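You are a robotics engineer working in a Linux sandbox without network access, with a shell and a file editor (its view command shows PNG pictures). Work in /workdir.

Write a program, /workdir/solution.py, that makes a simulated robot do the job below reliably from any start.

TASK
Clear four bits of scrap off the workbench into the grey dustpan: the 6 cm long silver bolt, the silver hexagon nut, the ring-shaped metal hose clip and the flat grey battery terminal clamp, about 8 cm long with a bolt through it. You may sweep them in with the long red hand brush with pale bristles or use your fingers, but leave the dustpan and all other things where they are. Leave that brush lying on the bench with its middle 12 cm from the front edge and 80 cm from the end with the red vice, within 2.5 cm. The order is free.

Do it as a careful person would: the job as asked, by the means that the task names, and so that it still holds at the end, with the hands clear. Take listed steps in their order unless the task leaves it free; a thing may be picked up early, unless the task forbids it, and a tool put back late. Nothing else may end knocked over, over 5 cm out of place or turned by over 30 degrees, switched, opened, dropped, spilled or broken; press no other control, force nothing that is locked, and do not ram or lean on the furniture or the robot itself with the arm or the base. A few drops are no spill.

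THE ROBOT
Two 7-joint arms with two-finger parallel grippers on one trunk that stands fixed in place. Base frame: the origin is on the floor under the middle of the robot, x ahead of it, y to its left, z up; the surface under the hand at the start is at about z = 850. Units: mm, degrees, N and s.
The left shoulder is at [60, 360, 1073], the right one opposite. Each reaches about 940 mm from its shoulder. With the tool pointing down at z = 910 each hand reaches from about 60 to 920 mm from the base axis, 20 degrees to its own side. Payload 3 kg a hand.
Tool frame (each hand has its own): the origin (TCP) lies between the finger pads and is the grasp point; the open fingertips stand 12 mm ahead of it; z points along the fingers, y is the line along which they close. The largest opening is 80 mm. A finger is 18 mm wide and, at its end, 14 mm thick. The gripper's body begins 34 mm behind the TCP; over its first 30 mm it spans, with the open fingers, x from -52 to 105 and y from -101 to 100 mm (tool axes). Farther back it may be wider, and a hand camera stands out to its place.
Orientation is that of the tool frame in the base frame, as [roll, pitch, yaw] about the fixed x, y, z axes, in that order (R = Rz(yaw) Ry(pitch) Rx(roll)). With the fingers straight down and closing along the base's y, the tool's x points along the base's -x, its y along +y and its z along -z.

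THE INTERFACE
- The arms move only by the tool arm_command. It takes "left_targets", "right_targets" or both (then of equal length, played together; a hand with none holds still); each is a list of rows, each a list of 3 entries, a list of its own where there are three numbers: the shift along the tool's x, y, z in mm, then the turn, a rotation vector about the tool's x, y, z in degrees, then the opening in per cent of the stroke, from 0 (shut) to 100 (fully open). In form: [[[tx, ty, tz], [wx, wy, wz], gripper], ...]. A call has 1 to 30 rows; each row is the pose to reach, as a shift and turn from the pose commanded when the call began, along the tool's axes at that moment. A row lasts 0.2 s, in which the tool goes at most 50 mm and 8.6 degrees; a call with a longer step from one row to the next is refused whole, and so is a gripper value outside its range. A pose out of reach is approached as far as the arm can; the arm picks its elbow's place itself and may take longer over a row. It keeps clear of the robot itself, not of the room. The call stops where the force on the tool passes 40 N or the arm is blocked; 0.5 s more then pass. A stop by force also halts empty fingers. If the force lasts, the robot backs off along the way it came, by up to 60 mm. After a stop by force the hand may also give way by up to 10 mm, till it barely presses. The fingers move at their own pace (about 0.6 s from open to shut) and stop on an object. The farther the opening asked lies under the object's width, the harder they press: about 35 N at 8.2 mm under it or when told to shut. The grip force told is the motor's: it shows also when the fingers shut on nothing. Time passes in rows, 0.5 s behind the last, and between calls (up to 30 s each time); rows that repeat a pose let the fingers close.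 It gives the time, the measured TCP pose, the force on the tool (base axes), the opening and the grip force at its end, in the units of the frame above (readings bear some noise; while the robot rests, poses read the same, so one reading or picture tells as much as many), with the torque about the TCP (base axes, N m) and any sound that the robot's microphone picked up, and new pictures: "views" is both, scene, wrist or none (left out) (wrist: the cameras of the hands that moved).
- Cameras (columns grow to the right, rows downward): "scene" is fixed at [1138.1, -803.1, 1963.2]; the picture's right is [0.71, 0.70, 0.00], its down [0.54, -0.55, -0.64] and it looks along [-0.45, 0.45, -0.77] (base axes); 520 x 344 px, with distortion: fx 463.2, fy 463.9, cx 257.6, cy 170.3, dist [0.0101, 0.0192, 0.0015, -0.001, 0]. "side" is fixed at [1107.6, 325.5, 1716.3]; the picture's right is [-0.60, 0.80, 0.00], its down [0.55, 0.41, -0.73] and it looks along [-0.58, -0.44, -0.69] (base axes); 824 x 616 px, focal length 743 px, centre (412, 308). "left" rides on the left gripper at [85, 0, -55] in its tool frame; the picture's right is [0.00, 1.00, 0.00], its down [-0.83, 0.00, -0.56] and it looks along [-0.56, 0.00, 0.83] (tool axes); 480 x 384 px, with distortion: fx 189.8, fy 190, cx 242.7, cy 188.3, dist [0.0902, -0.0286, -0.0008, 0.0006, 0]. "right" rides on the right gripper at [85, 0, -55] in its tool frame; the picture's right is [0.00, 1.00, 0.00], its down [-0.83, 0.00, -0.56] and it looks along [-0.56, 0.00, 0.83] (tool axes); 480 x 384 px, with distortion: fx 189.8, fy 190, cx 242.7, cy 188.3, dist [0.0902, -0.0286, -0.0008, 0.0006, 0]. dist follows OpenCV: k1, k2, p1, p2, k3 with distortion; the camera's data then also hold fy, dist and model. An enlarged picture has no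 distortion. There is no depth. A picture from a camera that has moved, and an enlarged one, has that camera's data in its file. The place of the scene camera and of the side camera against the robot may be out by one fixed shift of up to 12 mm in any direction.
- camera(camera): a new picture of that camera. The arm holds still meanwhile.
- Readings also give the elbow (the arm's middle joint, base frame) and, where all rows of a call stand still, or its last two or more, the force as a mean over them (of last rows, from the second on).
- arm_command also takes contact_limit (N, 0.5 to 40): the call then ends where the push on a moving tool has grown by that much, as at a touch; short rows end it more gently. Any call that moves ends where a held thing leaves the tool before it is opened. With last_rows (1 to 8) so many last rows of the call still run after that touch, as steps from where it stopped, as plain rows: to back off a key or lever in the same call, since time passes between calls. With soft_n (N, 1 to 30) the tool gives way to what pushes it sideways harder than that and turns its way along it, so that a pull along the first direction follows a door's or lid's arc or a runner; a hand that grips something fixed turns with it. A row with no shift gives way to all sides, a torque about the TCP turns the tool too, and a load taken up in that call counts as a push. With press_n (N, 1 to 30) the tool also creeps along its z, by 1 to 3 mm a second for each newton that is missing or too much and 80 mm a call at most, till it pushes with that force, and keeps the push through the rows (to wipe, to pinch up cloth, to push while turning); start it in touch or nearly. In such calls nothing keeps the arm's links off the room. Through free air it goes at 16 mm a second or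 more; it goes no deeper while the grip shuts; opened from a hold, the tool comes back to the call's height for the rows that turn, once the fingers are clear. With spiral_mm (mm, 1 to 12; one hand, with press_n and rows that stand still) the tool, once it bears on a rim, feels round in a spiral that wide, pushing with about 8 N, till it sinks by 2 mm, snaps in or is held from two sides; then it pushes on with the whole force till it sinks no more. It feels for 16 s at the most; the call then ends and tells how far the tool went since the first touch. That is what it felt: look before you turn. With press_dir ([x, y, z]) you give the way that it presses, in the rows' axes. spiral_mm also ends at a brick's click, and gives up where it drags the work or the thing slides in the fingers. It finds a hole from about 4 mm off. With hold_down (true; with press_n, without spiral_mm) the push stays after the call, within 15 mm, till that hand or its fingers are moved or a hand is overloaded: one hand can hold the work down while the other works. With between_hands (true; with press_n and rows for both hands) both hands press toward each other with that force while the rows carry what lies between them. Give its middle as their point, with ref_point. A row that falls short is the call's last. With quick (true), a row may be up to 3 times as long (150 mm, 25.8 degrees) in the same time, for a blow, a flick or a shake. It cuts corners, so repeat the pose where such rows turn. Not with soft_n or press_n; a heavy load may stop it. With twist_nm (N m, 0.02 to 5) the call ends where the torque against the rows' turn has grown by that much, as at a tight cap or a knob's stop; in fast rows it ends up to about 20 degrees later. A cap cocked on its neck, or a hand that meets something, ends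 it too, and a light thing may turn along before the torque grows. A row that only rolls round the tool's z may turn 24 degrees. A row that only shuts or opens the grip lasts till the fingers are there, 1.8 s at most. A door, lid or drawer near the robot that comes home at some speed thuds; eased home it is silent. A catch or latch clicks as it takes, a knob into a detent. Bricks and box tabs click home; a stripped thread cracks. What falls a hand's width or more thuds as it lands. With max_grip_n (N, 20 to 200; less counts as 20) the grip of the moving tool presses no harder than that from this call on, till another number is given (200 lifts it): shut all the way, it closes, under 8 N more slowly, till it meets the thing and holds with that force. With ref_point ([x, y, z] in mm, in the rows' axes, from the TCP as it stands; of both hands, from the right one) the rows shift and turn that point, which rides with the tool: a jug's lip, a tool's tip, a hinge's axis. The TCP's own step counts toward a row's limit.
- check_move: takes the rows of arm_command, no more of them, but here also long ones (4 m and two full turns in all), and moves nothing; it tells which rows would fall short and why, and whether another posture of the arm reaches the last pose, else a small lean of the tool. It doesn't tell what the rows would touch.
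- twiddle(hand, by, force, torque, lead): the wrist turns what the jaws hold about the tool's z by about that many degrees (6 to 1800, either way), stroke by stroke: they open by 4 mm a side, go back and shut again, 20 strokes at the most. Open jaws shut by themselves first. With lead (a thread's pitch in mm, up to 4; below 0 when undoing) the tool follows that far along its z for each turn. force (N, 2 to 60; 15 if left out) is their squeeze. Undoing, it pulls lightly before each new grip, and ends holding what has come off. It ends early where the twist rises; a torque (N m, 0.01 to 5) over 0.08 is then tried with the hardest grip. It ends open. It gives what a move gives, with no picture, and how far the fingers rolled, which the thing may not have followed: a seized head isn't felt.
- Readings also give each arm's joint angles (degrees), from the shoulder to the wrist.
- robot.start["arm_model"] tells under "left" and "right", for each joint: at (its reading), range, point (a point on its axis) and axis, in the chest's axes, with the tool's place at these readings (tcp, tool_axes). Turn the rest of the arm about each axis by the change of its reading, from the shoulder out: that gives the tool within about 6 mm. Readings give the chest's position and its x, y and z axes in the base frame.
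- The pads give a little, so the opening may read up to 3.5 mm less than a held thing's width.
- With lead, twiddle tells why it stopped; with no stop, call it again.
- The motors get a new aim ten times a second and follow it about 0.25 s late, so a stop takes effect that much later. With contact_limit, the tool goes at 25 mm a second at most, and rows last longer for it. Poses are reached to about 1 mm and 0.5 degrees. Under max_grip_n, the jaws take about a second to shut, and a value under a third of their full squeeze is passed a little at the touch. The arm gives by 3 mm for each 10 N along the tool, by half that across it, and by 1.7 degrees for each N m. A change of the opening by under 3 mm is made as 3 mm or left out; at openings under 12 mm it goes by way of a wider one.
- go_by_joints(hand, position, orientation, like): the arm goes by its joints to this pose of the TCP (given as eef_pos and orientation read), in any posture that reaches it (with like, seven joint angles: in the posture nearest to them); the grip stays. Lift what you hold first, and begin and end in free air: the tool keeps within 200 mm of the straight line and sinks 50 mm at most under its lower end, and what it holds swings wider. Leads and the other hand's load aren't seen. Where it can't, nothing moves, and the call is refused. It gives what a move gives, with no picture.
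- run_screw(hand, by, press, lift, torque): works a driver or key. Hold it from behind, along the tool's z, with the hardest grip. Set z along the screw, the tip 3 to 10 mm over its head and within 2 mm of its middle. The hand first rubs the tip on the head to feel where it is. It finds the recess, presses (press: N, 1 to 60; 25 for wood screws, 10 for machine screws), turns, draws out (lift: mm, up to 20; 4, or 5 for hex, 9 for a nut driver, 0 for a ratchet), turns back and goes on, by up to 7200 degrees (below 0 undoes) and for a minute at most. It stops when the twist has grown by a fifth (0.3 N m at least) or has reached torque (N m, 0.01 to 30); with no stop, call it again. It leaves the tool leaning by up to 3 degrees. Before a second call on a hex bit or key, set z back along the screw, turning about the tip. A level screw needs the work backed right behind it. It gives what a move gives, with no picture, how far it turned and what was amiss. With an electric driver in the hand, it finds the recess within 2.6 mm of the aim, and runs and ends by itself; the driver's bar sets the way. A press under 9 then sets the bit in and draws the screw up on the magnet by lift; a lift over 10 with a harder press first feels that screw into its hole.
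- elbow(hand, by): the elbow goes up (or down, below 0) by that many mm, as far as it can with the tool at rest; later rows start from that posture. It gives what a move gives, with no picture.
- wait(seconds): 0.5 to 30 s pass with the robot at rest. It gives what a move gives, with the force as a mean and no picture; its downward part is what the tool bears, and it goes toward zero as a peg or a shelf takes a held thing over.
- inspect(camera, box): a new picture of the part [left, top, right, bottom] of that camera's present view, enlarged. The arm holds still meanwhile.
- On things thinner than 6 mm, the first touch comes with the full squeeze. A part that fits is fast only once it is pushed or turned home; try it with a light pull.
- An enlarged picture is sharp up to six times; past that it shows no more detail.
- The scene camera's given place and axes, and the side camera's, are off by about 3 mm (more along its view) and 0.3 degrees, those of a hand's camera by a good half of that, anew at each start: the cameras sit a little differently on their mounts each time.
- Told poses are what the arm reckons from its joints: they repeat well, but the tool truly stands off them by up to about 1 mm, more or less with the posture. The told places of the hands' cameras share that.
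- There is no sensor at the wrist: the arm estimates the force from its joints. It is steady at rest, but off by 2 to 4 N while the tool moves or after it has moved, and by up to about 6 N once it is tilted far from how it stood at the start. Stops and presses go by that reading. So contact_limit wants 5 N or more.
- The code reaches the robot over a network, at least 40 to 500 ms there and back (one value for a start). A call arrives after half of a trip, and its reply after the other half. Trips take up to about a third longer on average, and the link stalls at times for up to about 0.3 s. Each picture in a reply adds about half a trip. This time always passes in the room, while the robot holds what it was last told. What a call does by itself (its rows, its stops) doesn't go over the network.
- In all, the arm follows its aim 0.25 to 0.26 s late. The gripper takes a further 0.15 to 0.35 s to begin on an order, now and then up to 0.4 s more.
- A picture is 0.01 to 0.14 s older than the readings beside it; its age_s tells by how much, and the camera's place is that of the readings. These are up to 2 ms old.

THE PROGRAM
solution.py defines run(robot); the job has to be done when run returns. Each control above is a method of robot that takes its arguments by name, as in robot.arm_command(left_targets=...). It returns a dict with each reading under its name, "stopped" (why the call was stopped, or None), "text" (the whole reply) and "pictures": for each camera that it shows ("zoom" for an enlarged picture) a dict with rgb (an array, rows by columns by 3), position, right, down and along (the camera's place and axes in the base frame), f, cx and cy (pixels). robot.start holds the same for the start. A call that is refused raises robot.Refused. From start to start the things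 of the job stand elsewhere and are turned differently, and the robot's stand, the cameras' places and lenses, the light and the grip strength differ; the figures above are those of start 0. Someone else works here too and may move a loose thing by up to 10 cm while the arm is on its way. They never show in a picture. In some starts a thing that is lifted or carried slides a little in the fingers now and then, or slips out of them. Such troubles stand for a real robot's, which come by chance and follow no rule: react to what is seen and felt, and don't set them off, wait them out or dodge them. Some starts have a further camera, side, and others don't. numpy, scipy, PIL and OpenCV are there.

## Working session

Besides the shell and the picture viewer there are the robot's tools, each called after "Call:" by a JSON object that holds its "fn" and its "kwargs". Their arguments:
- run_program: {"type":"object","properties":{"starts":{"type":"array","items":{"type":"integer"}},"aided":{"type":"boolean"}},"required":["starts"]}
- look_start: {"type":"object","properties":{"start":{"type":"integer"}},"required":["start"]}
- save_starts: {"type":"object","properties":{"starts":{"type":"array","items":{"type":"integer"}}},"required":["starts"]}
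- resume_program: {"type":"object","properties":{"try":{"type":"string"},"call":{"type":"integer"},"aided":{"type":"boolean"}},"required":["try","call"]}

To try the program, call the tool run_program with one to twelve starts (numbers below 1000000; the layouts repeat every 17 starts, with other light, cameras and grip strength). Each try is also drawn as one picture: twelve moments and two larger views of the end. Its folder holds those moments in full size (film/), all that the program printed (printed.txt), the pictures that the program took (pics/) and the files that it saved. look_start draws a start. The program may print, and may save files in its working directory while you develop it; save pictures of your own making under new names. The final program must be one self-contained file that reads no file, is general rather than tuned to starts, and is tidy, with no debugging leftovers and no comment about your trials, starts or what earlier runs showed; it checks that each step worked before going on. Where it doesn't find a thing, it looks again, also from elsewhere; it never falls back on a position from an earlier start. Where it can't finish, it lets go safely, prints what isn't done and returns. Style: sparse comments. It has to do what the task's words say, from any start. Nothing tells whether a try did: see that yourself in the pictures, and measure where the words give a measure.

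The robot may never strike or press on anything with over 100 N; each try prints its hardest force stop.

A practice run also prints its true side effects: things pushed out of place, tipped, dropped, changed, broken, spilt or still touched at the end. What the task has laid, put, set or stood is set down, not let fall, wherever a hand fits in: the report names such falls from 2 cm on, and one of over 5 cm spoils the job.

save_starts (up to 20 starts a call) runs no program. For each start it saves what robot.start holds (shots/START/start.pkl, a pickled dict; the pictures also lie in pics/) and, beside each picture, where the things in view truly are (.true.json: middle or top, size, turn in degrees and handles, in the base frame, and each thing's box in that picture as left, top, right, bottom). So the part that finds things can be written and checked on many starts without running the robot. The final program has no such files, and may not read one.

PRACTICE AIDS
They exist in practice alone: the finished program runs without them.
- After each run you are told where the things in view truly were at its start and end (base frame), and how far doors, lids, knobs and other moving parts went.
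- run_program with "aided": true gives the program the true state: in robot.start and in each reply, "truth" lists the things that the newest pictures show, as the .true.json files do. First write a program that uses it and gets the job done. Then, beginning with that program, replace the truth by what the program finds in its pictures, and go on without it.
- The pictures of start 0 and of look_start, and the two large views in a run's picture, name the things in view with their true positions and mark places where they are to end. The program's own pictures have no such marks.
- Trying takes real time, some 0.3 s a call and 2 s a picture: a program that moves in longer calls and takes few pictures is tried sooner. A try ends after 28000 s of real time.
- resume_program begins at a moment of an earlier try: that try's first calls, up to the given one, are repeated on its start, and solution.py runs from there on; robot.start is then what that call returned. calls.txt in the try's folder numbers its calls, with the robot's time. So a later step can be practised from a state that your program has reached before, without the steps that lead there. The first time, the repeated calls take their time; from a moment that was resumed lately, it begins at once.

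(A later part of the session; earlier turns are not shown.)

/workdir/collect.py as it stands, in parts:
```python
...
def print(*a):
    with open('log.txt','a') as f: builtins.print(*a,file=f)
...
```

Call:
{"fn": "run_program", "kwargs": {"starts": [1013,1014,1015,1016,1017,1018,1019]}}

```text
start 1013: the program ran to its end; ended at 609 s after 178 calls; force stops 0; side effects: none; picture: runs/020_start1013/film.png
truly, at the start (base frame, mm): bolt middle [465.0, -13.0, 859.0], turned -97.0 degrees; dustpan top [518.0, -411.0, 855.0], turned 96.0 degrees; nut middle [589.0, -58.0, 854.0], turned 141.0 degrees; hose clip middle [639.0, 65.0, 856.0], turned -31.0 degrees; battery terminal clamp middle [782.0, -358.0, 859.0], turned -98.0 degrees; hand brush middle [509.0, 246.0, 889.0], turned -90.0 degrees; workbench top top [930.0, -120.0, 850.0], turned -90.0 degrees; cover bolt middle [720.0, 86.0, 884.0], turned -90.0 degrees; small washer middle [724.0, 210.0, 853.0], turned -90.0 degrees; cover bolt middle [809.0, 175.0, 884.0], turned -90.0 degrees; black card end middle [765.0, 218.0, 853.0], turned to 0.0 degrees (shut 0.0, open 150.0); purple battery pack release button middle [823.0, 266.0, 895.0], slid to -0.0 (shut 0.0, open 3.0); plastic tag middle [730.0, 15.0, 851.0], turned -90.0 degrees; flattened wiper sleeve middle [830.0, 216.0, 853.0], turned -90.0 degrees; dustpan middle [522.0, -449.0, 882.0], turned 96.0 degrees; cover bolt middle [753.0, -34.0, 884.0], turned -90.0 degrees
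truly, at the end (base frame, mm): bolt middle [594.0, -378.0, 863.0], turned -85.0 degrees; dustpan top [518.0, -411.0, 855.0], turned 96.0 degrees; nut middle [562.0, -365.0, 858.0], turned 127.0 degrees; hose clip middle [513.0, -389.0, 860.0], turned -23.0 degrees; battery terminal clamp middle [452.0, -407.0, 860.0], turned 77.0 degrees; hand brush middle [529.0, 67.0, 889.0], turned -90.0 degrees; workbench top top [930.0, -120.0, 850.0], turned -90.0 degrees; terminal clamp bolt middle [451.0, -428.0, 862.0], turned to -0.0 degrees (shut 0.0, open 720.0); dustpan middle [522.0, -449.0, 882.0], turned 96.0 degrees; vice jaw middle [420.0, 760.0, 920.0], slid to 0.0 (shut 0.0, open 80.0); vice screw bar middle [345.0, 760.0, 896.0], turned to 0.0 degrees (shut 0.0, open 200.0); spare purple pack release button middle [753.0, -602.0, 892.0], slid to -0.0 (shut 0.0, open 3.0); parts scale tare button middle [739.0, 470.0, 869.0], slid to -0.0 (shut 0.0, open 2.0)
truly, parts that move: black card end turns from 0 (shut) to 150 (open) degrees: 0 at the start, 0 to 0 on the way, 0 at the end; purple battery pack release button slides from 0 (shut) to 3 (open) mm: -0 at the start, -0 to -0 on the way, -0 at the end; vice jaw slides from 0 (shut) to 80 (open) mm: 0 at the start, 0 to 0 on the way, 0 at the end; vice screw bar turns from 0 (shut) to 200 (open) degrees: 0 at the start, 0 to 0 on the way, 0 at the end; parts scale tare button slides from 0 (shut) to 2 (open) mm: -0 at the start, -0 to -0 on the way, -0 at the end; spare purple pack release button slides from 0 (shut) to 3 (open) mm: -0 at the start, -0 to -0 on the way, -0 at the end; round cream release button slides from 0 (shut) to 4 (open) mm: -0 at the start, -0 to -0 on the way, -0 at the end; terminal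 clamp bolt turns from 0 (shut) to 720 (open) degrees: -0 at the start, -0 to -0 on the way, -0 at the end
Done: the scrap is in the dustpan and the brush is at its place.

start 1014: the program ran to its end; ended at 412 s after 138 calls; force stops 0; side effects: none; picture: runs/020_start1014/film.png
truly, at the start (base frame, mm): bolt middle [453.0, -47.0, 859.0], turned -39.0 degrees; dustpan top [494.0, -373.0, 855.0], turned -88.0 degrees; nut middle [527.0, 76.0, 854.0], turned -102.0 degrees; hose clip middle [540.0, -20.0, 856.0], turned 84.0 degrees; battery terminal clamp middle [732.0, -308.0, 859.0], turned -98.0 degrees; hand brush middle [608.0, 271.0, 889.0], turned -90.0 degrees; workbench top top [880.0, -70.0, 850.0], turned -90.0 degrees; dustpan middle [493.0, -335.0, 882.0], turned -88.0 degrees; cover bolt middle [670.0, 136.0, 884.0], turned -90.0 degrees; plastic tag middle [681.0, -169.0, 851.0], turned -90.0 degrees; terminal clamp bolt middle [731.0, -288.0, 861.0], turned to -0.0 degrees (shut 0.0, open 720.0); round cream release button middle [774.0, -286.0, 900.0], slid to -0.0 (shut 0.0, open 4.0); red box flap middle [727.0, -290.0, 851.0], turned -90.0 degrees; cover bolt middle [759.0, 225.0, 884.0], turned -90.0 degrees; cover bolt middle [703.0, 16.0, 884.0], turned -90.0 degrees; small washer middle [674.0, 260.0, 853.0], turned -90.0 degrees
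truly, at the end (base frame, mm): bolt middle [558.0, -397.0, 863.0], turned -104.0 degrees; dustpan top [494.0, -373.0, 855.0], turned -88.0 degrees; nut middle [508.0, -367.0, 858.0], turned -42.0 degrees; hose clip middle [499.0, -403.0, 860.0], turned 63.0 degrees; battery terminal clamp middle [431.0, -386.0, 860.0], turned -75.0 degrees; hand brush middle [481.0, 118.0, 889.0], turned -90.0 degrees; workbench top top [880.0, -70.0, 850.0], turned -90.0 degrees; terminal clamp bolt middle [422.0, -367.0, 862.0], turned to -0.0 degrees (shut 0.0, open 720.0); dustpan middle [493.0, -335.0, 882.0], turned -88.0 degrees; spare purple pack release button middle [703.0, -552.0, 892.0], slid to -0.0 (shut 0.0, open 3.0); parts scale tare button middle [689.0, 520.0, 869.0], slid to -0.0 (shut 0.0, open 2.0); vice jaw middle [370.0, 810.0, 920.0], slid to 0.0 (shut 0.0, open 80.0); sponge middle [710.0, -660.0, 866.0]; spare purple pack middle [750.0, -545.0, 875.0], turned -82.0 degrees
truly, parts that move: terminal clamp bolt turns from 0 (shut) to 720 (open) degrees: -0 at the start, -0 to -0 on the way, -0 at the end; round cream release button slides from 0 (shut) to 4 (open) mm: -0 at the start, -0 to -0 on the way, -0 at the end; black card end turns from 0 (shut) to 150 (open) degrees: 0 at the start, 0 to 0 on the way, 0 at the end; purple battery pack release button slides from 0 (shut) to 3 (open) mm: -0 at the start, -0 to -0 on the way, -0 at the end; spare purple pack release button slides from 0 (shut) to 3 (open) mm: -0 at the start, -0 to -0 on the way, -0 at the end; parts scale tare button slides from 0 (shut) to 2 (open) mm: -0 at the start, -0 to -0 on the way, -0 at the end; vice jaw slides from 0 (shut) to 80 (open) mm: 0 at the start, 0 to 0 on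 the way, 0 at the end; vice screw bar turns from 0 (shut) to 200 (open) degrees: 0 at the start, 0 to 0 on the way, 0 at the end
Done: the scrap is in the dustpan and the brush is at its place.

start 1015: the program ran to its end; ended at 641 s after 206 calls; force stops 0; side effects: none; picture: runs/020_start1015/film.png
truly, at the start (base frame, mm): bolt middle [494.0, -65.0, 859.0], turned -144.0 degrees; dustpan top [563.0, -394.0, 855.0], turned 102.0 degrees; nut middle [507.0, 18.0, 854.0], turned -143.0 degrees; hose clip middle [573.0, 46.0, 856.0], turned 27.0 degrees; battery terminal clamp middle [832.0, -358.0, 859.0], turned -98.0 degrees; hand brush middle [679.0, 286.0, 889.0], turned -90.0 degrees; workbench top top [980.0, -120.0, 850.0], turned -90.0 degrees; cover bolt middle [770.0, 86.0, 884.0], turned -90.0 degrees; small washer middle [774.0, 210.0, 853.0], turned -90.0 degrees; cover bolt middle [859.0, 175.0, 884.0], turned -90.0 degrees; black card end middle [815.0, 218.0, 853.0], turned to 0.0 degrees (shut 0.0, open 150.0); purple battery pack release button middle [873.0, 266.0, 895.0], slid to -0.0 (shut 0.0, open 3.0); plastic tag middle [780.0, 15.0, 851.0], turned -90.0 degrees; flattened wiper sleeve middle [880.0, 216.0, 853.0], turned -90.0 degrees; dustpan middle [571.0, -431.0, 882.0], turned 102.0 degrees; cover bolt middle [803.0, -34.0, 884.0], turned -90.0 degrees
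truly, at the end (base frame, mm): bolt middle [638.0, -356.0, 863.0], turned -79.0 degrees; dustpan top [563.0, -394.0, 855.0], turned 102.0 degrees; nut middle [476.0, -370.0, 858.0], turned -108.0 degrees; hose clip middle [579.0, -369.0, 860.0], turned 52.0 degrees; battery terminal clamp middle [504.0, -414.0, 860.0], turned 84.0 degrees; hand brush middle [579.0, 69.0, 889.0], turned -90.0 degrees; workbench top top [980.0, -120.0, 850.0], turned -90.0 degrees; terminal clamp bolt middle [506.0, -435.0, 861.0], turned to -0.0 degrees (shut 0.0, open 720.0); dustpan middle [571.0, -431.0, 882.0], turned 102.0 degrees; vice jaw middle [470.0, 760.0, 920.0], slid to 0.0 (shut 0.0, open 80.0); vice screw bar middle [395.0, 760.0, 896.0], turned to 0.0 degrees (shut 0.0, open 200.0)
truly, parts that move: black card end turns from 0 (shut) to 150 (open) degrees: 0 at the start, 0 to 0 on the way, 0 at the end; purple battery pack release button slides from 0 (shut) to 3 (open) mm: -0 at the start, -0 to -0 on the way, -0 at the end; vice jaw slides from 0 (shut) to 80 (open) mm: 0 at the start, 0 to 0 on the way, 0 at the end; vice screw bar turns from 0 (shut) to 200 (open) degrees: 0 at the start, 0 to 0 on the way, 0 at the end; parts scale tare button slides from 0 (shut) to 2 (open) mm: -0 at the start, -0 to -0 on the way, -0 at the end; round cream release button slides from 0 (shut) to 4 (open) mm: -0 at the start, -0 to -0 on the way, -0 at the end; terminal clamp bolt turns from 0 (shut) to 720 (open) degrees: -0 at the start, -0 to -0 on the way, -0 at the end; spare purple pack release button slides from 0 (shut) to 3 (open) mm: -0 at the start, -0 to -0 on the way, -0 at the end
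Done: the scrap is in the dustpan and the brush is at its place.

start 1016: the program ran to its end; ended at 465 s after 148 calls; force stops 0; side effects: none; picture: runs/020_start1016/film.png
truly, at the start (base frame, mm): bolt middle [510.0, -63.0, 859.0], turned 73.0 degrees; dustpan top [531.0, -323.0, 855.0], turned 84.0 degrees; nut middle [684.0, 30.0, 854.0], turned -11.0 degrees; hose clip middle [609.0, -72.0, 856.0], turned 82.0 degrees; battery terminal clamp middle [782.0, -208.0, 859.0], turned -98.0 degrees; hand brush middle [652.0, 375.0, 889.0], turned -90.0 degrees; cover bolt middle [720.0, 236.0, 884.0], turned -90.0 degrees; cover bolt middle [753.0, 116.0, 884.0], turned -90.0 degrees; plastic tag middle [730.0, 165.0, 851.0], turned -90.0 degrees; dustpan middle [527.0, -361.0, 882.0], turned 84.0 degrees; cover bolt middle [809.0, 325.0, 884.0], turned -90.0 degrees; flywheel middle [841.0, 204.0, 875.0], turned -90.0 degrees; small washer middle [724.0, 360.0, 853.0], turned -90.0 degrees; black card end middle [765.0, 368.0, 853.0], turned to 0.0 degrees (shut 0.0, open 150.0); purple battery pack release button middle [823.0, 416.0, 895.0], slid to -0.0 (shut 0.0, open 3.0); oily cardboard middle [865.0, 225.0, 851.0], turned -90.0 degrees
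truly, at the end (base frame, mm): bolt middle [594.0, -306.0, 863.0], turned 98.0 degrees; dustpan top [531.0, -323.0, 855.0], turned 84.0 degrees; nut middle [588.0, -362.0, 857.0], turned -81.0 degrees; hose clip middle [536.0, -304.0, 860.0], turned 56.0 degrees; battery terminal clamp middle [465.0, -312.0, 860.0], turned 66.0 degrees; hand brush middle [530.0, 217.0, 889.0], turned -90.0 degrees; terminal clamp bolt middle [460.0, -332.0, 862.0], turned to -0.0 degrees (shut 0.0, open 720.0); dustpan middle [527.0, -361.0, 882.0], turned 84.0 degrees; spare purple pack release button middle [753.0, -452.0, 892.0], slid to -0.0 (shut 0.0, open 3.0)
truly, parts that move: black card end turns from 0 (shut) to 150 (open) degrees: 0 at the start, 0 to 0 on the way, 0 at the end; purple battery pack release button slides from 0 (shut) to 3 (open) mm: -0 at the start, -0 to -0 on the way, -0 at the end; parts scale tare button slides from 0 (shut) to 2 (open) mm: -0 at the start, -0 to -0 on the way, -0 at the end; vice jaw slides from 0 (shut) to 80 (open) mm: 0 at the start, 0 to 0 on the way, 0 at the end; spare purple pack release button slides from 0 (shut) to 3 (open) mm: -0 at the start, -0 to -0 on the way, -0 at the end; round cream release button slides from 0 (shut) to 4 (open) mm: -0 at the start, -0 to -0 on the way, -0 at the end; terminal clamp bolt turns from 0 (shut) to 720 (open) degrees: -0 at the start, -0 to -0 on the way, -0 at the end; black card end turns from 0 (shut) to 150 (open) degrees: 0 at the start, 0 to 0 on the way, 0 at the end
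Done: the scrap is in the dustpan and the brush is at its place.

start 1017: the program ran to its end; ended at 597 s after 174 calls; force stops 0; side effects: none; picture: runs/020_start1017/film.png
truly, at the start (base frame, mm): bolt middle [512.0, 4.0, 859.0], turned -157.0 degrees; dustpan top [543.0, -479.0, 855.0], turned -79.0 degrees; nut middle [500.0, 107.0, 854.0], turned 88.0 degrees; hose clip middle [607.0, 63.0, 856.0], turned 40.0 degrees; battery terminal clamp middle [782.0, -308.0, 859.0], turned -98.0 degrees; hand brush middle [614.0, 300.0, 889.0], turned -90.0 degrees; workbench top top [930.0, -70.0, 850.0], turned -90.0 degrees; cover bolt middle [720.0, 136.0, 884.0], turned -90.0 degrees; small washer middle [724.0, 260.0, 853.0], turned -90.0 degrees; dustpan middle [536.0, -442.0, 882.0], turned -79.0 degrees; plastic tag middle [730.0, 65.0, 851.0], turned -90.0 degrees; cover bolt middle [753.0, 16.0, 884.0], turned -90.0 degrees; cover bolt middle [809.0, 225.0, 884.0], turned -90.0 degrees; black card end middle [765.0, 268.0, 853.0], turned to 0.0 degrees (shut 0.0, open 150.0); plastic tag middle [731.0, -169.0, 851.0], turned -90.0 degrees; round cream release button middle [824.0, -286.0, 900.0], slid to -0.0 (shut 0.0, open 4.0)
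truly, at the end (base frame, mm): bolt middle [466.0, -520.0, 863.0], turned 99.0 degrees; dustpan top [543.0, -479.0, 855.0], turned -79.0 degrees; nut middle [628.0, -506.0, 858.0], turned 70.0 degrees; hose clip middle [535.0, -514.0, 860.0], turned 50.0 degrees; battery terminal clamp middle [602.0, -459.0, 860.0], turned -100.0 degrees; hand brush middle [531.0, 118.0, 889.0], turned -90.0 degrees; workbench top top [930.0, -70.0, 850.0], turned -90.0 degrees; dustpan middle [536.0, -442.0, 882.0], turned -79.0 degrees; terminal clamp bolt middle [602.0, -439.0, 861.0], turned to 0.0 degrees (shut 0.0, open 720.0); vice jaw middle [420.0, 810.0, 920.0], slid to 0.0 (shut 0.0, open 80.0); spare purple pack release button middle [753.0, -552.0, 892.0], slid to -0.0 (shut 0.0, open 3.0); parts scale tare button middle [739.0, 520.0, 869.0], slid to -0.0 (shut 0.0, open 2.0); vice screw bar middle [345.0, 810.0, 896.0], turned to 0.0 degrees (shut 0.0, open 200.0)
truly, parts that move: black card end turns from 0 (shut) to 150 (open) degrees: 0 at the start, 0 to 0 on the way, 0 at the end; round cream release button slides from 0 (shut) to 4 (open) mm: -0 at the start, -0 to -0 on the way, -0 at the end; spare purple pack release button slides from 0 (shut) to 3 (open) mm: -0 at the start, -0 to -0 on the way, -0 at the end; vice jaw slides from 0 (shut) to 80 (open) mm: 0 at the start, 0 to 0 on the way, 0 at the end; parts scale tare button slides from 0 (shut) to 2 (open) mm: -0 at the start, -0 to -0 on the way, -0 at the end; vice screw bar turns from 0 (shut) to 200 (open) degrees: 0 at the start, 0 to 0 on the way, 0 at the end; terminal clamp bolt turns from 0 (shut) to 720 (open) degrees: -0 at the start, -0 to -0 on the way, 0 at the end; purple battery pack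 release button slides from 0 (shut) to 3 (open) mm: -0 at the start, -0 to -0 on the way, -0 at the end
Done: the scrap is in the dustpan and the brush is at its place.

start 1018: the program ran to its end; ended at 512 s after 171 calls; force stops 0; side effects: none; picture: runs/020_start1018/film.png
truly, at the start (base frame, mm): bolt middle [455.0, -34.0, 859.0], turned 133.0 degrees; dustpan top [522.0, -390.0, 855.0], turned -95.0 degrees; nut middle [621.0, -144.0, 854.0], turned -57.0 degrees; hose clip middle [495.0, 178.0, 856.0], turned -53.0 degrees; battery terminal clamp middle [782.0, -358.0, 859.0], turned -98.0 degrees; hand brush middle [672.0, 288.0, 889.0], turned -90.0 degrees; workbench top top [930.0, -120.0, 850.0], turned -90.0 degrees; cover bolt middle [720.0, 86.0, 884.0], turned -90.0 degrees; small washer middle [724.0, 210.0, 853.0], turned -90.0 degrees; cover bolt middle [809.0, 175.0, 884.0], turned -90.0 degrees; black card end middle [765.0, 218.0, 853.0], turned to 0.0 degrees (shut 0.0, open 150.0); purple battery pack release button middle [823.0, 266.0, 895.0], slid to -0.0 (shut 0.0, open 3.0); dustpan middle [525.0, -352.0, 882.0], turned -95.0 degrees; flattened wiper sleeve middle [831.0, 216.0, 853.0], turned -90.0 degrees; plastic tag middle [730.0, 15.0, 851.0], turned -90.0 degrees; purple battery pack middle [869.0, 256.0, 878.0], turned -102.0 degrees
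truly, at the end (base frame, mm): bolt middle [598.0, -425.0, 863.0], turned 84.0 degrees; dustpan top [522.0, -390.0, 855.0], turned -95.0 degrees; nut middle [587.0, -370.0, 857.0], turned 10.0 degrees; hose clip middle [531.0, -423.0, 860.0], turned -50.0 degrees; battery terminal clamp middle [459.0, -392.0, 860.0], turned -87.0 degrees; hand brush middle [528.0, 72.0, 889.0], turned -90.0 degrees; workbench top top [930.0, -120.0, 850.0], turned -90.0 degrees; terminal clamp bolt middle [454.0, -372.0, 862.0], turned to -0.0 degrees (shut 0.0, open 720.0); dustpan middle [525.0, -352.0, 882.0], turned -95.0 degrees; vice jaw middle [420.0, 760.0, 920.0], slid to 0.0 (shut 0.0, open 80.0); vice screw bar middle [345.0, 760.0, 896.0], turned to 0.0 degrees (shut 0.0, open 200.0); spare purple pack release button middle [753.0, -602.0, 892.0], slid to -0.0 (shut 0.0, open 3.0); parts scale tare button middle [739.0, 470.0, 869.0], slid to -0.0 (shut 0.0, open 2.0)
truly, parts that move: black card end turns from 0 (shut) to 150 (open) degrees: 0 at the start, 0 to 0 on the way, 0 at the end; purple battery pack release button slides from 0 (shut) to 3 (open) mm: -0 at the start, -0 to -0 on the way, -0 at the end; vice jaw slides from 0 (shut) to 80 (open) mm: 0 at the start, 0 to 0 on the way, 0 at the end; parts scale tare button slides from 0 (shut) to 2 (open) mm: -0 at the start, -0 to -0 on the way, -0 at the end; spare purple pack release button slides from 0 (shut) to 3 (open) mm: -0 at the start, -0 to -0 on the way, -0 at the end; vice screw bar turns from 0 (shut) to 200 (open) degrees: 0 at the start, 0 to 0 on the way, 0 at the end; round cream release button slides from 0 (shut) to 4 (open) mm: -0 at the start, -0 to -0 on the way, -0 at the end; terminal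 clamp bolt turns from 0 (shut) to 720 (open) degrees: -0 at the start, -0 to -0 on the way, -0 at the end
Done: the scrap is in the dustpan and the brush is at its place.

start 1019: the program ran to its end; ended at 430 s after 139 calls; force stops 0; side effects: none; picture: runs/020_start1019/film.png
truly, at the start (base frame, mm): bolt middle [586.0, -10.0, 859.0], turned -125.0 degrees; dustpan top [560.0, -300.0, 855.0], turned -90.0 degrees; nut middle [546.0, 47.0, 854.0], turned -134.0 degrees; hose clip middle [462.0, 165.0, 856.0], turned -155.0 degrees; battery terminal clamp middle [782.0, -308.0, 859.0], turned -98.0 degrees; hand brush middle [526.0, 319.0, 889.0], turned -90.0 degrees; workbench top top [930.0, -70.0, 850.0], turned -90.0 degrees; cover bolt middle [720.0, 136.0, 884.0], turned -90.0 degrees; small washer middle [724.0, 260.0, 853.0], turned -90.0 degrees; dustpan middle [560.0, -262.0, 882.0], turned -90.0 degrees; cover bolt middle [809.0, 225.0, 884.0], turned -90.0 degrees; purple battery pack release button middle [823.0, 316.0, 895.0], slid to -0.0 (shut 0.0, open 3.0); round cream release button middle [824.0, -286.0, 900.0], slid to -0.0 (shut 0.0, open 4.0); black card end middle [765.0, 268.0, 853.0], turned to 0.0 degrees (shut 0.0, open 150.0); plastic tag middle [731.0, -169.0, 851.0], turned -90.0 degrees; terminal clamp bolt middle [781.0, -288.0, 861.0], turned to -0.0 degrees (shut 0.0, open 720.0)
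truly, at the end (base frame, mm): bolt middle [639.0, -330.0, 863.0], turned 88.0 degrees; dustpan top [560.0, -300.0, 855.0], turned -90.0 degrees; nut middle [607.0, -326.0, 858.0], turned -120.0 degrees; hose clip middle [554.0, -327.0, 860.0], turned -88.0 degrees; battery terminal clamp middle [497.0, -310.0, 860.0], turned -78.0 degrees; hand brush middle [531.0, 118.0, 889.0], turned -90.0 degrees; workbench top top [930.0, -70.0, 850.0], turned -90.0 degrees; vice jaw middle [420.0, 810.0, 920.0], slid to 0.0 (shut 0.0, open 80.0); terminal clamp bolt middle [489.0, -291.0, 862.0], turned to -0.0 degrees (shut 0.0, open 720.0); dustpan middle [560.0, -262.0, 882.0], turned -90.0 degrees; spare purple pack release button middle [753.0, -552.0, 892.0], slid to -0.0 (shut 0.0, open 3.0); parts scale tare button middle [739.0, 520.0, 869.0], slid to -0.0 (shut 0.0, open 2.0); vice screw bar middle [345.0, 810.0, 896.0], turned to 0.0 degrees (shut 0.0, open 200.0)
truly, parts that move: purple battery pack release button slides from 0 (shut) to 3 (open) mm: -0 at the start, -0 to -0 on the way, -0 at the end; round cream release button slides from 0 (shut) to 4 (open) mm: -0 at the start, -0 to -0 on the way, -0 at the end; black card end turns from 0 (shut) to 150 (open) degrees: 0 at the start, 0 to 0 on the way, 0 at the end; terminal clamp bolt turns from 0 (shut) to 720 (open) degrees: -0 at the start, -0 to -0 on the way, -0 at the end; vice jaw slides from 0 (shut) to 80 (open) mm: 0 at the start, 0 to 0 on the way, 0 at the end; parts scale tare button slides from 0 (shut) to 2 (open) mm: -0 at the start, -0 to -0 on the way, -0 at the end; vice screw bar turns from 0 (shut) to 200 (open) degrees: 0 at the start, 0 to 0 on the way, 0 at the end; spare purple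 pack release button slides from 0 (shut) to 3 (open) mm: -0 at the start, -0 to -0 on the way, -0 at the end
Done: the scrap is in the dustpan and the brush is at its place.
```

```bash
cd /workdir && cat > chk020.py <<'E'
import numpy as np
D={1013:((518,-411,96),[(594,-378),(562,-365),(513,-389),(452,-407)],(529,67),(782,-358)),
1014:((494,-373,-88),[(558,-397),(508,-367),(499,-403),(431,-386)],(481,118),(732,-308)),
1015:((563,-394,102),[(638,-356),(476,-370),(579,-369),(504,-414)],(579,69),(832,-358)),
1016:((531,-323,84),[(594,-306),(588,-362),(536,-304),(465,-312)],(530,217),(782,-208)),
1017:((543,-479,-79),[(466,-520),(628,-506),(535,-514),(602,-459)],(531,118),(782,-308)),
1018:((522,-390,-95),[(598,-425),(587,-370),(531,-423),(459,-392)],(528,72),(782,-358)),
1019:((560,-300,-90),[(639,-330),(607,-326),(554,-327),(497,-310)],(531,118),(782,-308))}
for s,(p,sc,b,c) in D.items():
    a=np.radians(p[2]);R=np.array([[np.cos(a),-np.sin(a)],[np.sin(a),np.cos(a)]])
    o=(np.array(sc)-p[:2])@R
    print(s,o.round().tolist(),'inside',bool((np.abs(o)<[71,101]).all()),'brush off %.1f'%np.hypot(b[0]-c[0]+252,b[1]-c[1]-428))
E
python3 chk020.py
python3 - <<'E'
from PIL import Image, ImageDraw
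import glob
ds=sorted(glob.glob('/workdir/runs/019_start101*'))+sorted(glob.glob('/workdir/runs/020_start*'))
print(len(ds)); import os
print(sorted(os.listdir(ds[0]+'/film')))
M=Image.new('RGB',(1600,1500))
for i,d in enumerate(ds):
    f=sorted(glob.glob(d+'/film/*'))
    im=Image.open(d+'/film.png').crop((0,600,640,1000)).resize((533,333))
    ImageDraw.Draw(im).text((20,4),d[-4:],fill='white')
    M.paste(im,(533*(i%3),333*(i//3)))
M.crop((0,0,1600,1332)).save('/workdir/ends_last10.png')
E
```

```text
1013 [[25.0, -79.0], [41.0, -49.0], [22.0, 3.0], [11.0, 65.0]] inside True brush off 3.2
1014 [[26.0, 63.0], [-6.0, 14.0], [30.0, 4.0], [11.0, -63.0]] inside True brush off 2.2
1015 [[22.0, -81.0], [42.0, 80.0], [21.0, -21.0], [-7.0, 62.0]] inside True brush off 1.4
1016 [[23.0, -61.0], [-33.0, -61.0], [19.0, -3.0], [4.0, 67.0]] inside True brush off 3.0
1017 [[26.0, -83.0], [43.0, 78.0], [33.0, -15.0], [-8.0, 62.0]] inside True brush off 2.2
1018 [[28.0, 79.0], [-26.0, 63.0], [32.0, 12.0], [7.0, -63.0]] inside True brush off 2.8
1019 [[30.0, 79.0], [26.0, 47.0], [27.0, -6.0], [10.0, -63.0]] inside True brush off 2.2
10
['00_0s.png', '01_19s.png', '02_44s.png', '03_65s.png', '04_87s.png', '05_116s.png', '06_131s.png', '07_170s.png', '08_210s.png', '09_260s.png', '10_313s.png', '11_367s.png']
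```

View /workdir/ends_last10.png

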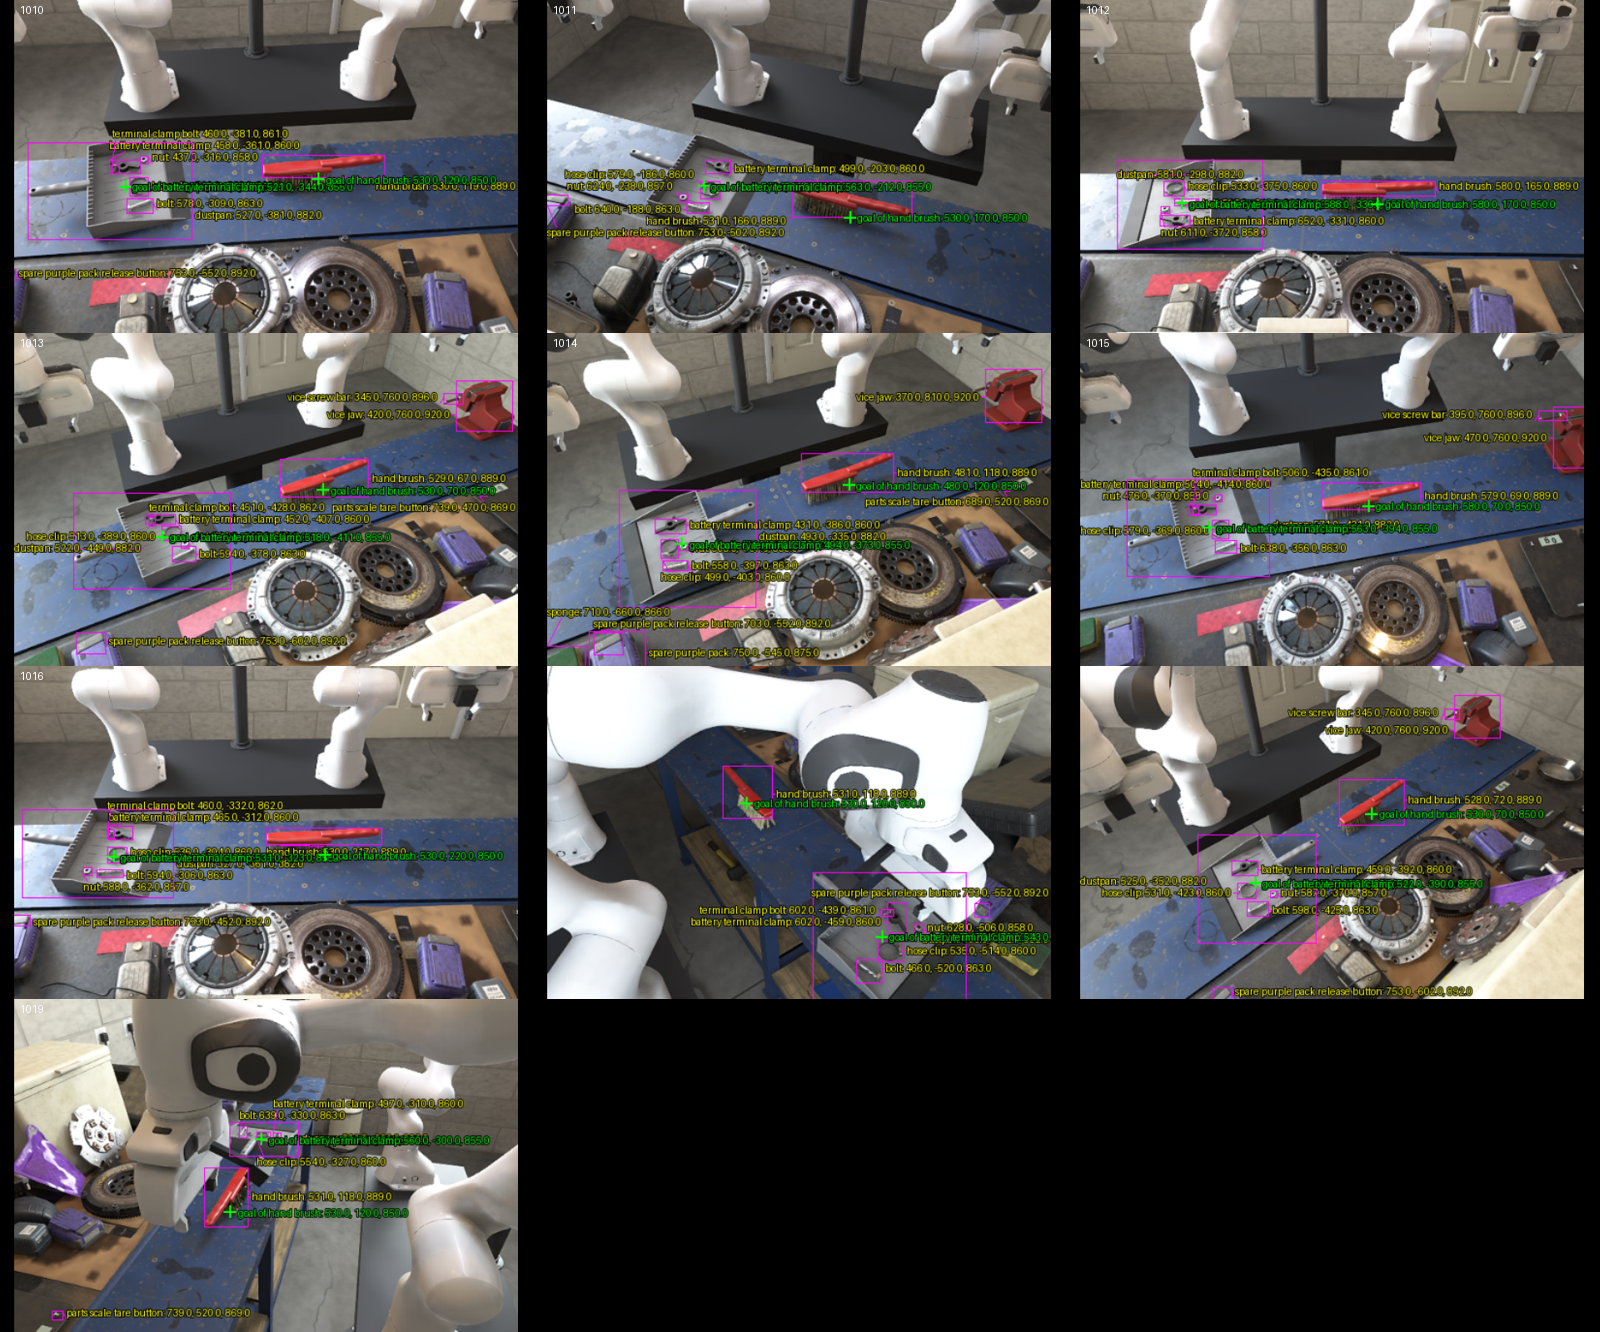

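```bash
cd /workdir && python3 - <<'E'
import glob,itertools
ds=sorted(glob.glob('runs/019_start*'))+sorted(glob.glob('runs/020_start*'))
for d in ds:
    L=[l.split()[-1] for l in open(d+'/calls.txt')]
    runs=[(k,len(list(g))) for k,g in itertools.groupby(L)]
    print(d[-4:],[n for k,n in runs if k=='arm_command' and n>=5])
E
cat devtail.py; cat build.sh; cat rep.py
```

```text
1003 [11, 9, 9, 9, 9]
1004 [11, 9, 9, 11, 9]
1005 [11, 6, 11, 10, 9, 9]
1006 [9, 10, 9, 11, 9]
1007 [9, 8, 8, 10, 8, 12, 9, 6]
1008 [9, 10, 9, 10, 9]
1009 [9, 11, 9, 11, 9]
1010 [11, 9, 11, 10, 9]
1011 [9, 10, 6, 10, 10, 9]
1012 [9, 11, 11, 10, 6, 9, 9]
1013 [11, 6, 9, 9, 10, 9]
1014 [9, 9, 9, 11, 9]
1015 [11, 9, 8, 9, 7, 9, 9]
1016 [11, 9, 9, 10, 9]
1017 [9, 11, 8, 9, 8, 9, 9]
1018 [9, 10, 11, 9, 9]
1019 [9, 10, 10, 11, 9]


# ---- development logger (not part of the final program)
import pickle as _pk, time as _time
def _log(*a):
    with open('log.txt', 'a') as f: print(*a, file=f)
_T = {}; _PICS = []
_NAMES = {'hand brush': 'brush'}
def _truth(r):
    for t in r.get('truth', []):
        n = _NAMES.get(t['name'], t['name'])
        if n in ('bolt', 'nut', 'hose clip', 'battery terminal clamp', 'brush', 'dustpan') and 'centre' in t:
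            new = np.array([*t['centre'][:2], t['foot_top_z'][0], t['yaw'], t['foot_top_z'][1]])
            if n == 'hose clip': new[:2] += turn(new[3]) @ [0, 4]
            if n in _T and np.abs(new - _T[n]).max() > 2.5: _log('      TRUTH', n, _T[n].round().tolist(), '->', new.round().tolist(), 'tilt', t['tilt'])
            _T[n] = new
class _Proxy:
    def __init__(s, r): s.r = r; s.start = r.start; s.Refused = r.Refused; _truth(r.start)
    def __getattr__(s, n):
        def f(**k):
            r = getattr(s.r, n)(**k); _truth(r)
            if n == 'arm_command':
                h = 'left' if 'left_targets' in k else 'right'
                extra = [l for l in r['text'].split('\n') if not l.startswith(('t:', 'left', 'right', 'chest'))]
                _log('   ', r['t'], h[0], len(k[h + '_targets']), 'g' if 'contact_limit' in k else '', np.round(r[h + '_eef_pos']).astype(int).tolist(), np.round(r[h + '_orientation']).astype(int).tolist(), 'w', r[h + '_width'], r[h + '_grip_force'], 'F', r[h + '_force'], ('STOP ' + r['stopped']) if r['stopped'] else '', ('X ' + str(extra)) if extra and not r['stopped'] else '')
            else:
                for p in r['pictures'].values(): _PICS.append(dict(p, truth={k: v.copy() for k, v in _T.items()}))
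            return r
        return f
def _wrap(cls, name, before=None, after=None):
    orig = getattr(cls, name)
    def f(s, *a, **k):
        if before: before(s, *a, **k)
        r = orig(s, *a, **k)
        if after: after(s, r, *a, **k)
        return r
    setattr(cls, name, f)
def _looked(s, fits, spot, half, shapes, height, toppled, enough):
    if fits: _PICS[-1].update(spot=spot, half=half, base=s.surface(shapes[0], spot), shapes=[x.name for x in shapes], front=s.front, fits=[(f.shape.name, f.score, f.xy, f.yaw, f.side) for f in fits])
    def one(f):
        t = _T.get(f.shape.name); hit = f.score >= enough
        there = t is not None and (np.abs(t[:2] - spot) < half).all()
        if not hit and not there: return f'{f.shape.name.split()[-1]} {f.score:.2f}'
        e = f' e{distance(t, f.xy):.1f}' if t is not None else ''
        tag = ' FALSE' if hit and t is not None and distance(t, f.xy) > 12 else ' MISS' if not hit and f.score < 1 else ''
        return f'[{f.shape.name.split()[-1]} {f.score:.2f} {f.xy.round().astype(int).tolist()} {f.yaw:.0f}{"F" if f.side < 0 or f.shape in (BRUSH.toppled, NUT.toppled) else ""}{e}{tag}]'
    _log('  look', len(_PICS) - 1, np.round(spot).astype(int).tolist(), height, *map(one, fits))
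_wrap(Job, 'look', after=_looked)
_wrap(Job, 'find', before=lambda s, *w: _log(' find', [x.name for x in w]), after=lambda s, r, *w: r or _log(' NOTFOUND', [x.name for x in w if x in s.missing]))
_wrap(Job, 'measure_bench', after=lambda s, r: _log('bench', s.front, s.brush_goal))
_wrap(Job, 'shift', before=lambda s, p: _log('SHIFT', p.thing.shape.name, 'cost %.1f' % p.cost, p.grasp.hand, p.grasp.hold.point, p.grasp.hold.direction, 'pitch', p.grasp.pitch, 'h', p.grasp.height, 'skew', p.grasp.skew, p.grasp.pose(p.thing, p.grasp.skew).round().tolist(), '-> pan', s.things[PAN].to_own(p.target.xy).round().tolist(), p.grasp.pose(p.target).round().tolist()))
_wrap(Job, 'slide', before=lambda s, t, o: _log('SLIDE', t.name, 'pan', s.things[PAN].to_own(s.things[t].xy).round().tolist()), after=lambda s, r, *a: r or _log('NOSLIDE'))
_wrap(Job, 'pick', after=lambda s, r, *a: r or _log('PICKFAIL'))
_wrap(Job, 'clutter', after=lambda s, r, xy, measure: measure and len(r) > 2 and (_log('  relief', len(r)), _PICS[-1].update(relief=r, at=xy)))
_run = run
def run(robot):
    try: _run(_Proxy(robot))
    finally:
        _log('cpu', _time.process_time())
        _pk.dump(dict(pics=_PICS, truth=_T), open('data.pkl', 'wb'))
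#!/bin/bash
cd /workdir; cat p1.py p2.py p3.py > core.py; cp core.py solution.py
[ "$1" = dev ] && cat devtail.py >> solution.py
python -c "import solution"
import sys,glob,re,pickle,numpy as np
from core import turn
for d in sorted(glob.glob(f'runs/{sys.argv[1]}_start*'),key=lambda d:int(d.split('start')[-1])):
    try: L=open(d+'/log.txt').read().split('\n')
    except FileNotFoundError: print(d,'no log'); continue
    ev=[]
    for l in L:
        if l.startswith('SHIFT'):
            m=re.match(r'SHIFT .*?(\w+) cost (\S+) (\w).* pitch (\S+)',l); ev.append(f'{m[1]}/{m[3]}:{float(m[2]):.0f}'+(f'p{m[4]}' if m[4]!='0' else ''))
        elif l.startswith('DROP'): ev.append('DROP'+l[l.index(' pan')+4:].replace('.','').replace('height ','h'))
        elif l.startswith('SLIDE'): ev.append('SLIDE-'+l.split(' pan')[0].split()[-1]+l.split(' pan')[1].replace('.0','').replace(' ',''))
        elif 'NOSLIDE' in l: ev.append('none')
        elif 'PICKFAIL' in l: ev.append('FAIL')
        elif 'NOTFOUND' in l: ev.append(l.strip())
        elif 'STOP' in l and 'as much as was asked' in l and not re.search(r' w (\S+) 0\.\d F',l): pass
        elif 'STOP' in l: ev.append('slip' if 'left the tool' in l else 'touch' if 'as much as was asked' in l else 'STOP!')
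        elif 'FALSE' in l or 'MISS' in l:
            ev+= [f"<{l.split()[1]} {m[0]} {m[1]} {m[2]}>" for m in re.findall(r'\[(\w+) (\S+) \[[^\]]*\][^\]]*? (FALSE|MISS)\]',l)]
    D=pickle.load(open(d+'/data.pkl','rb')); T=D['truth']
    print(d.split('start')[-1],'looks',len(D['pics']),' '.join(ev),L[-2][:7])
```

```bash
cd /workdir && python3 - <<'E'
import glob,itertools,os
for s in (1005,1007,1011,1012,1013,1015,1017):
    d=glob.glob(f'runs/0*_start{s}')[0]
    L=[l.split() for l in open(d+'/calls.txt')]
    print(d)
    for k,g in itertools.groupby(L,key=lambda l:l[-1]):
        g=list(g)
        if k=='arm_command' and len(g)>=5:
            n=int(g[0][0]); t=[float(L[n-2][1])]+[float(x[1]) for x in g]
            print('  ',n,'-',g[-1][0],[round(b-a,1) for a,b in zip(t,t[1:])],'then',L[int(g[-1][0])][-1] if int(g[-1][0])<len(L) else '')
E
ls runs/019_start1011/pics | head -20; cat runs/019_start1011/pics/$(ls runs/019_start1011/pics | grep json | sed -n 8p)
```

```text
runs/019_start1005
   47 - 57 [12.7, 4.8, 2.1, 8.4, 5.6, 5.7, 1.7, 2.0, 1.7, 1.7, 3.4] then camera
   65 - 70 [5.4, 5.1, 1.9, 1.8, 1.9, 3.1] then camera
   77 - 87 [7.3, 4.7, 5.0, 1.9, 1.8, 5.6, 1.3, 1.7, 1.8, 1.7, 4.3] then camera
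   94 - 103 [6.1, 5.0, 1.9, 1.8, 4.4, 1.5, 1.8, 1.7, 5.3, 3.0] then camera
   111 - 119 [5.4, 5.1, 1.8, 1.8, 3.3, 1.8, 1.7, 1.7, 2.6] then camera
   126 - 134 [6.5, 3.6, 1.9, 1.9, 2.9, 1.2, 1.9, 1.5, 4.3] then camera
runs/019_start1007
   49 - 57 [12.0, 4.6, 1.8, 5.0, 3.4, 1.6, 1.6, 1.4, 3.6] then camera
   64 - 71 [6.1, 4.8, 4.8, 1.8, 1.7, 3.4, 1.4, 2.6] then camera
   78 - 85 [7.8, 4.6, 4.8, 1.8, 1.6, 3.7, 1.3, 4.0] then camera
   92 - 101 [6.5, 4.8, 4.8, 2.1, 1.7, 5.2, 1.4, 1.6, 1.4, 3.0] then camera
   110 - 117 [7.1, 4.6, 4.8, 1.6, 1.5, 1.3, 1.4, 2.6] then camera
   128 - 139 [6.8, 4.5, 4.9, 2.0, 1.6, 4.2, 1.2, 1.3, 1.4, 1.6, 1.5, 2.3] then camera
   148 - 156 [6.7, 3.3, 2.2, 1.9, 2.6, 1.0, 1.6, 1.2, 4.0] then camera
   161 - 166 [6.3, 4.6, 2.0, 2.0, 1.4, 2.1] then camera
runs/019_start1011
   47 - 55 [12.5, 4.8, 2.0, 6.0, 4.0, 2.0, 1.9, 1.7, 4.7] then camera
   62 - 71 [7.1, 5.6, 5.2, 2.0, 2.0, 4.3, 1.9, 2.0, 2.0, 4.2] then camera
   77 - 82 [8.5, 5.3, 2.3, 2.4, 2.0, 3.1] then camera
   89 - 98 [6.4, 5.3, 2.7, 1.7, 3.6, 1.8, 2.0, 1.7, 5.2, 3.5] then camera
   107 - 116 [6.7, 5.1, 2.3, 1.9, 5.4, 1.9, 2.0, 1.8, 5.6, 3.5] then camera
   124 - 132 [7.0, 3.8, 2.2, 1.9, 3.3, 1.4, 1.8, 1.8, 4.3] then camera
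runs/019_start1012
   65 - 73 [12.6, 4.9, 1.9, 5.1, 3.2, 3.3, 1.6, 2.5, 4.4] then camera
   80 - 90 [6.5, 4.8, 5.1, 1.9, 2.2, 5.6, 2.3, 2.0, 1.9, 1.7, 3.4] then camera
   99 - 109 [6.7, 5.4, 4.9, 1.8, 2.0, 5.7, 1.6, 2.7, 1.7, 1.6, 4.3] then camera
   118 - 127 [3.7, 5.1, 1.9, 1.8, 4.1, 1.5, 1.8, 1.9, 4.5, 3.1] then camera
   137 - 142 [4.6, 5.1, 2.0, 1.9, 1.9, 3.2] then camera
   155 - 163 [4.5, 5.0, 1.9, 1.8, 4.3, 1.8, 2.0, 1.6, 2.5] then camera
   170 - 178 [6.7, 3.7, 2.1, 1.7, 3.3, 1.3, 1.9, 1.4, 4.5] then camera
runs/020_start1013
   71 - 81 [17.7, 5.0, 2.0, 11.2, 5.9, 6.0, 2.2, 2.0, 1.8, 1.7, 3.8] then camera
   89 - 94 [9.4, 5.3, 2.0, 1.9, 2.0, 4.3] then camera
   102 - 110 [9.0, 5.2, 2.0, 2.7, 4.0, 2.2, 2.0, 1.8, 4.4] then camera
   118 - 126 [7.0, 5.1, 2.0, 2.6, 4.6, 1.7, 2.1, 1.8, 2.6] then camera
   133 - 142 [10.1, 5.2, 5.1, 2.5, 3.2, 5.7, 1.9, 1.9, 1.8, 2.8] then camera
   149 - 157 [9.5, 3.8, 1.9, 2.8, 2.9, 1.5, 2.0, 1.6, 4.4] then camera
runs/020_start1015
   73 - 83 [19.6, 4.7, 1.8, 11.3, 5.6, 5.5, 2.4, 2.1, 1.8, 1.5, 3.8] then camera
   89 - 97 [7.4, 4.9, 1.8, 2.1, 4.5, 1.9, 1.7, 1.6, 4.4] then camera
   106 - 113 [10.0, 4.7, 5.0, 2.3, 2.8, 4.5, 1.6, 3.4] then camera
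   121 - 129 [8.1, 5.3, 2.2, 2.1, 1.7, 1.6, 1.7, 1.8, 3.4] then camera
   140 - 146 [8.9, 4.6, 4.8, 1.8, 1.9, 1.8, 4.1] then camera
   158 - 166 [7.3, 4.9, 1.8, 2.6, 5.0, 1.7, 1.6, 1.5, 2.8] then camera
   175 - 183 [9.1, 3.6, 1.8, 2.6, 3.1, 1.2, 1.6, 1.3, 4.2] then camera
runs/020_start1017
   49 - 57 [19.4, 4.8, 1.9, 9.1, 4.5, 3.2, 1.8, 1.7, 4.6] then camera
   64 - 74 [8.0, 5.1, 5.2, 1.9, 2.6, 5.7, 3.0, 1.7, 2.3, 1.8, 3.9] then camera
   83 - 90 [9.4, 4.9, 5.1, 2.0, 3.4, 3.7, 1.7, 3.4] then camera
   96 - 104 [10.2, 5.1, 2.5, 3.1, 5.1, 1.7, 1.8, 1.7, 3.2] then camera
   115 - 122 [9.2, 5.3, 5.1, 2.1, 3.0, 4.8, 1.7, 2.7] then camera
   132 - 140 [7.9, 5.2, 2.3, 2.4, 4.0, 1.5, 1.7, 1.8, 2.5] then camera
   147 - 155 [9.4, 3.7, 2.0, 2.7, 3.0, 1.3, 2.0, 1.5, 4.4] then camera
000_left.json
000_left.png
000_right.json
000_right.png
000_scene.json
000_scene.png
000_side.json
000_side.png
004_left.json
004_left.png
008_right.json
008_right.png
012_left.json
012_left.png
016_zoom.json
016_zoom.png
019_zoom.json
019_zoom.png
021_zoom.json
021_zoom.png
{"position": [593.7, -80.9, 1188.9], "right": [0.0089, 1.0, -0.0022], "down": [0.9443, -0.0077, 0.3292], "along": [0.3292, -0.0049, -0.9443], "f": 567.7, "cx": 240.7, "cy": 412.6, "age_s": 0.037}
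```

```bash
cd /workdir && cmp solution.py old/final_v1.py && cat > solution.py <<'E'
def run(robot):
    s = robot.start
    print('PROBE', s['t'], 'stopped:', s.get('stopped'))
    for h in ('left', 'right'):
        print(h, s[h + '_eef_pos'], 'width', s[h + '_width'], 'grip', s[h + '_grip_force'])
E
```

```text
(no output)
```

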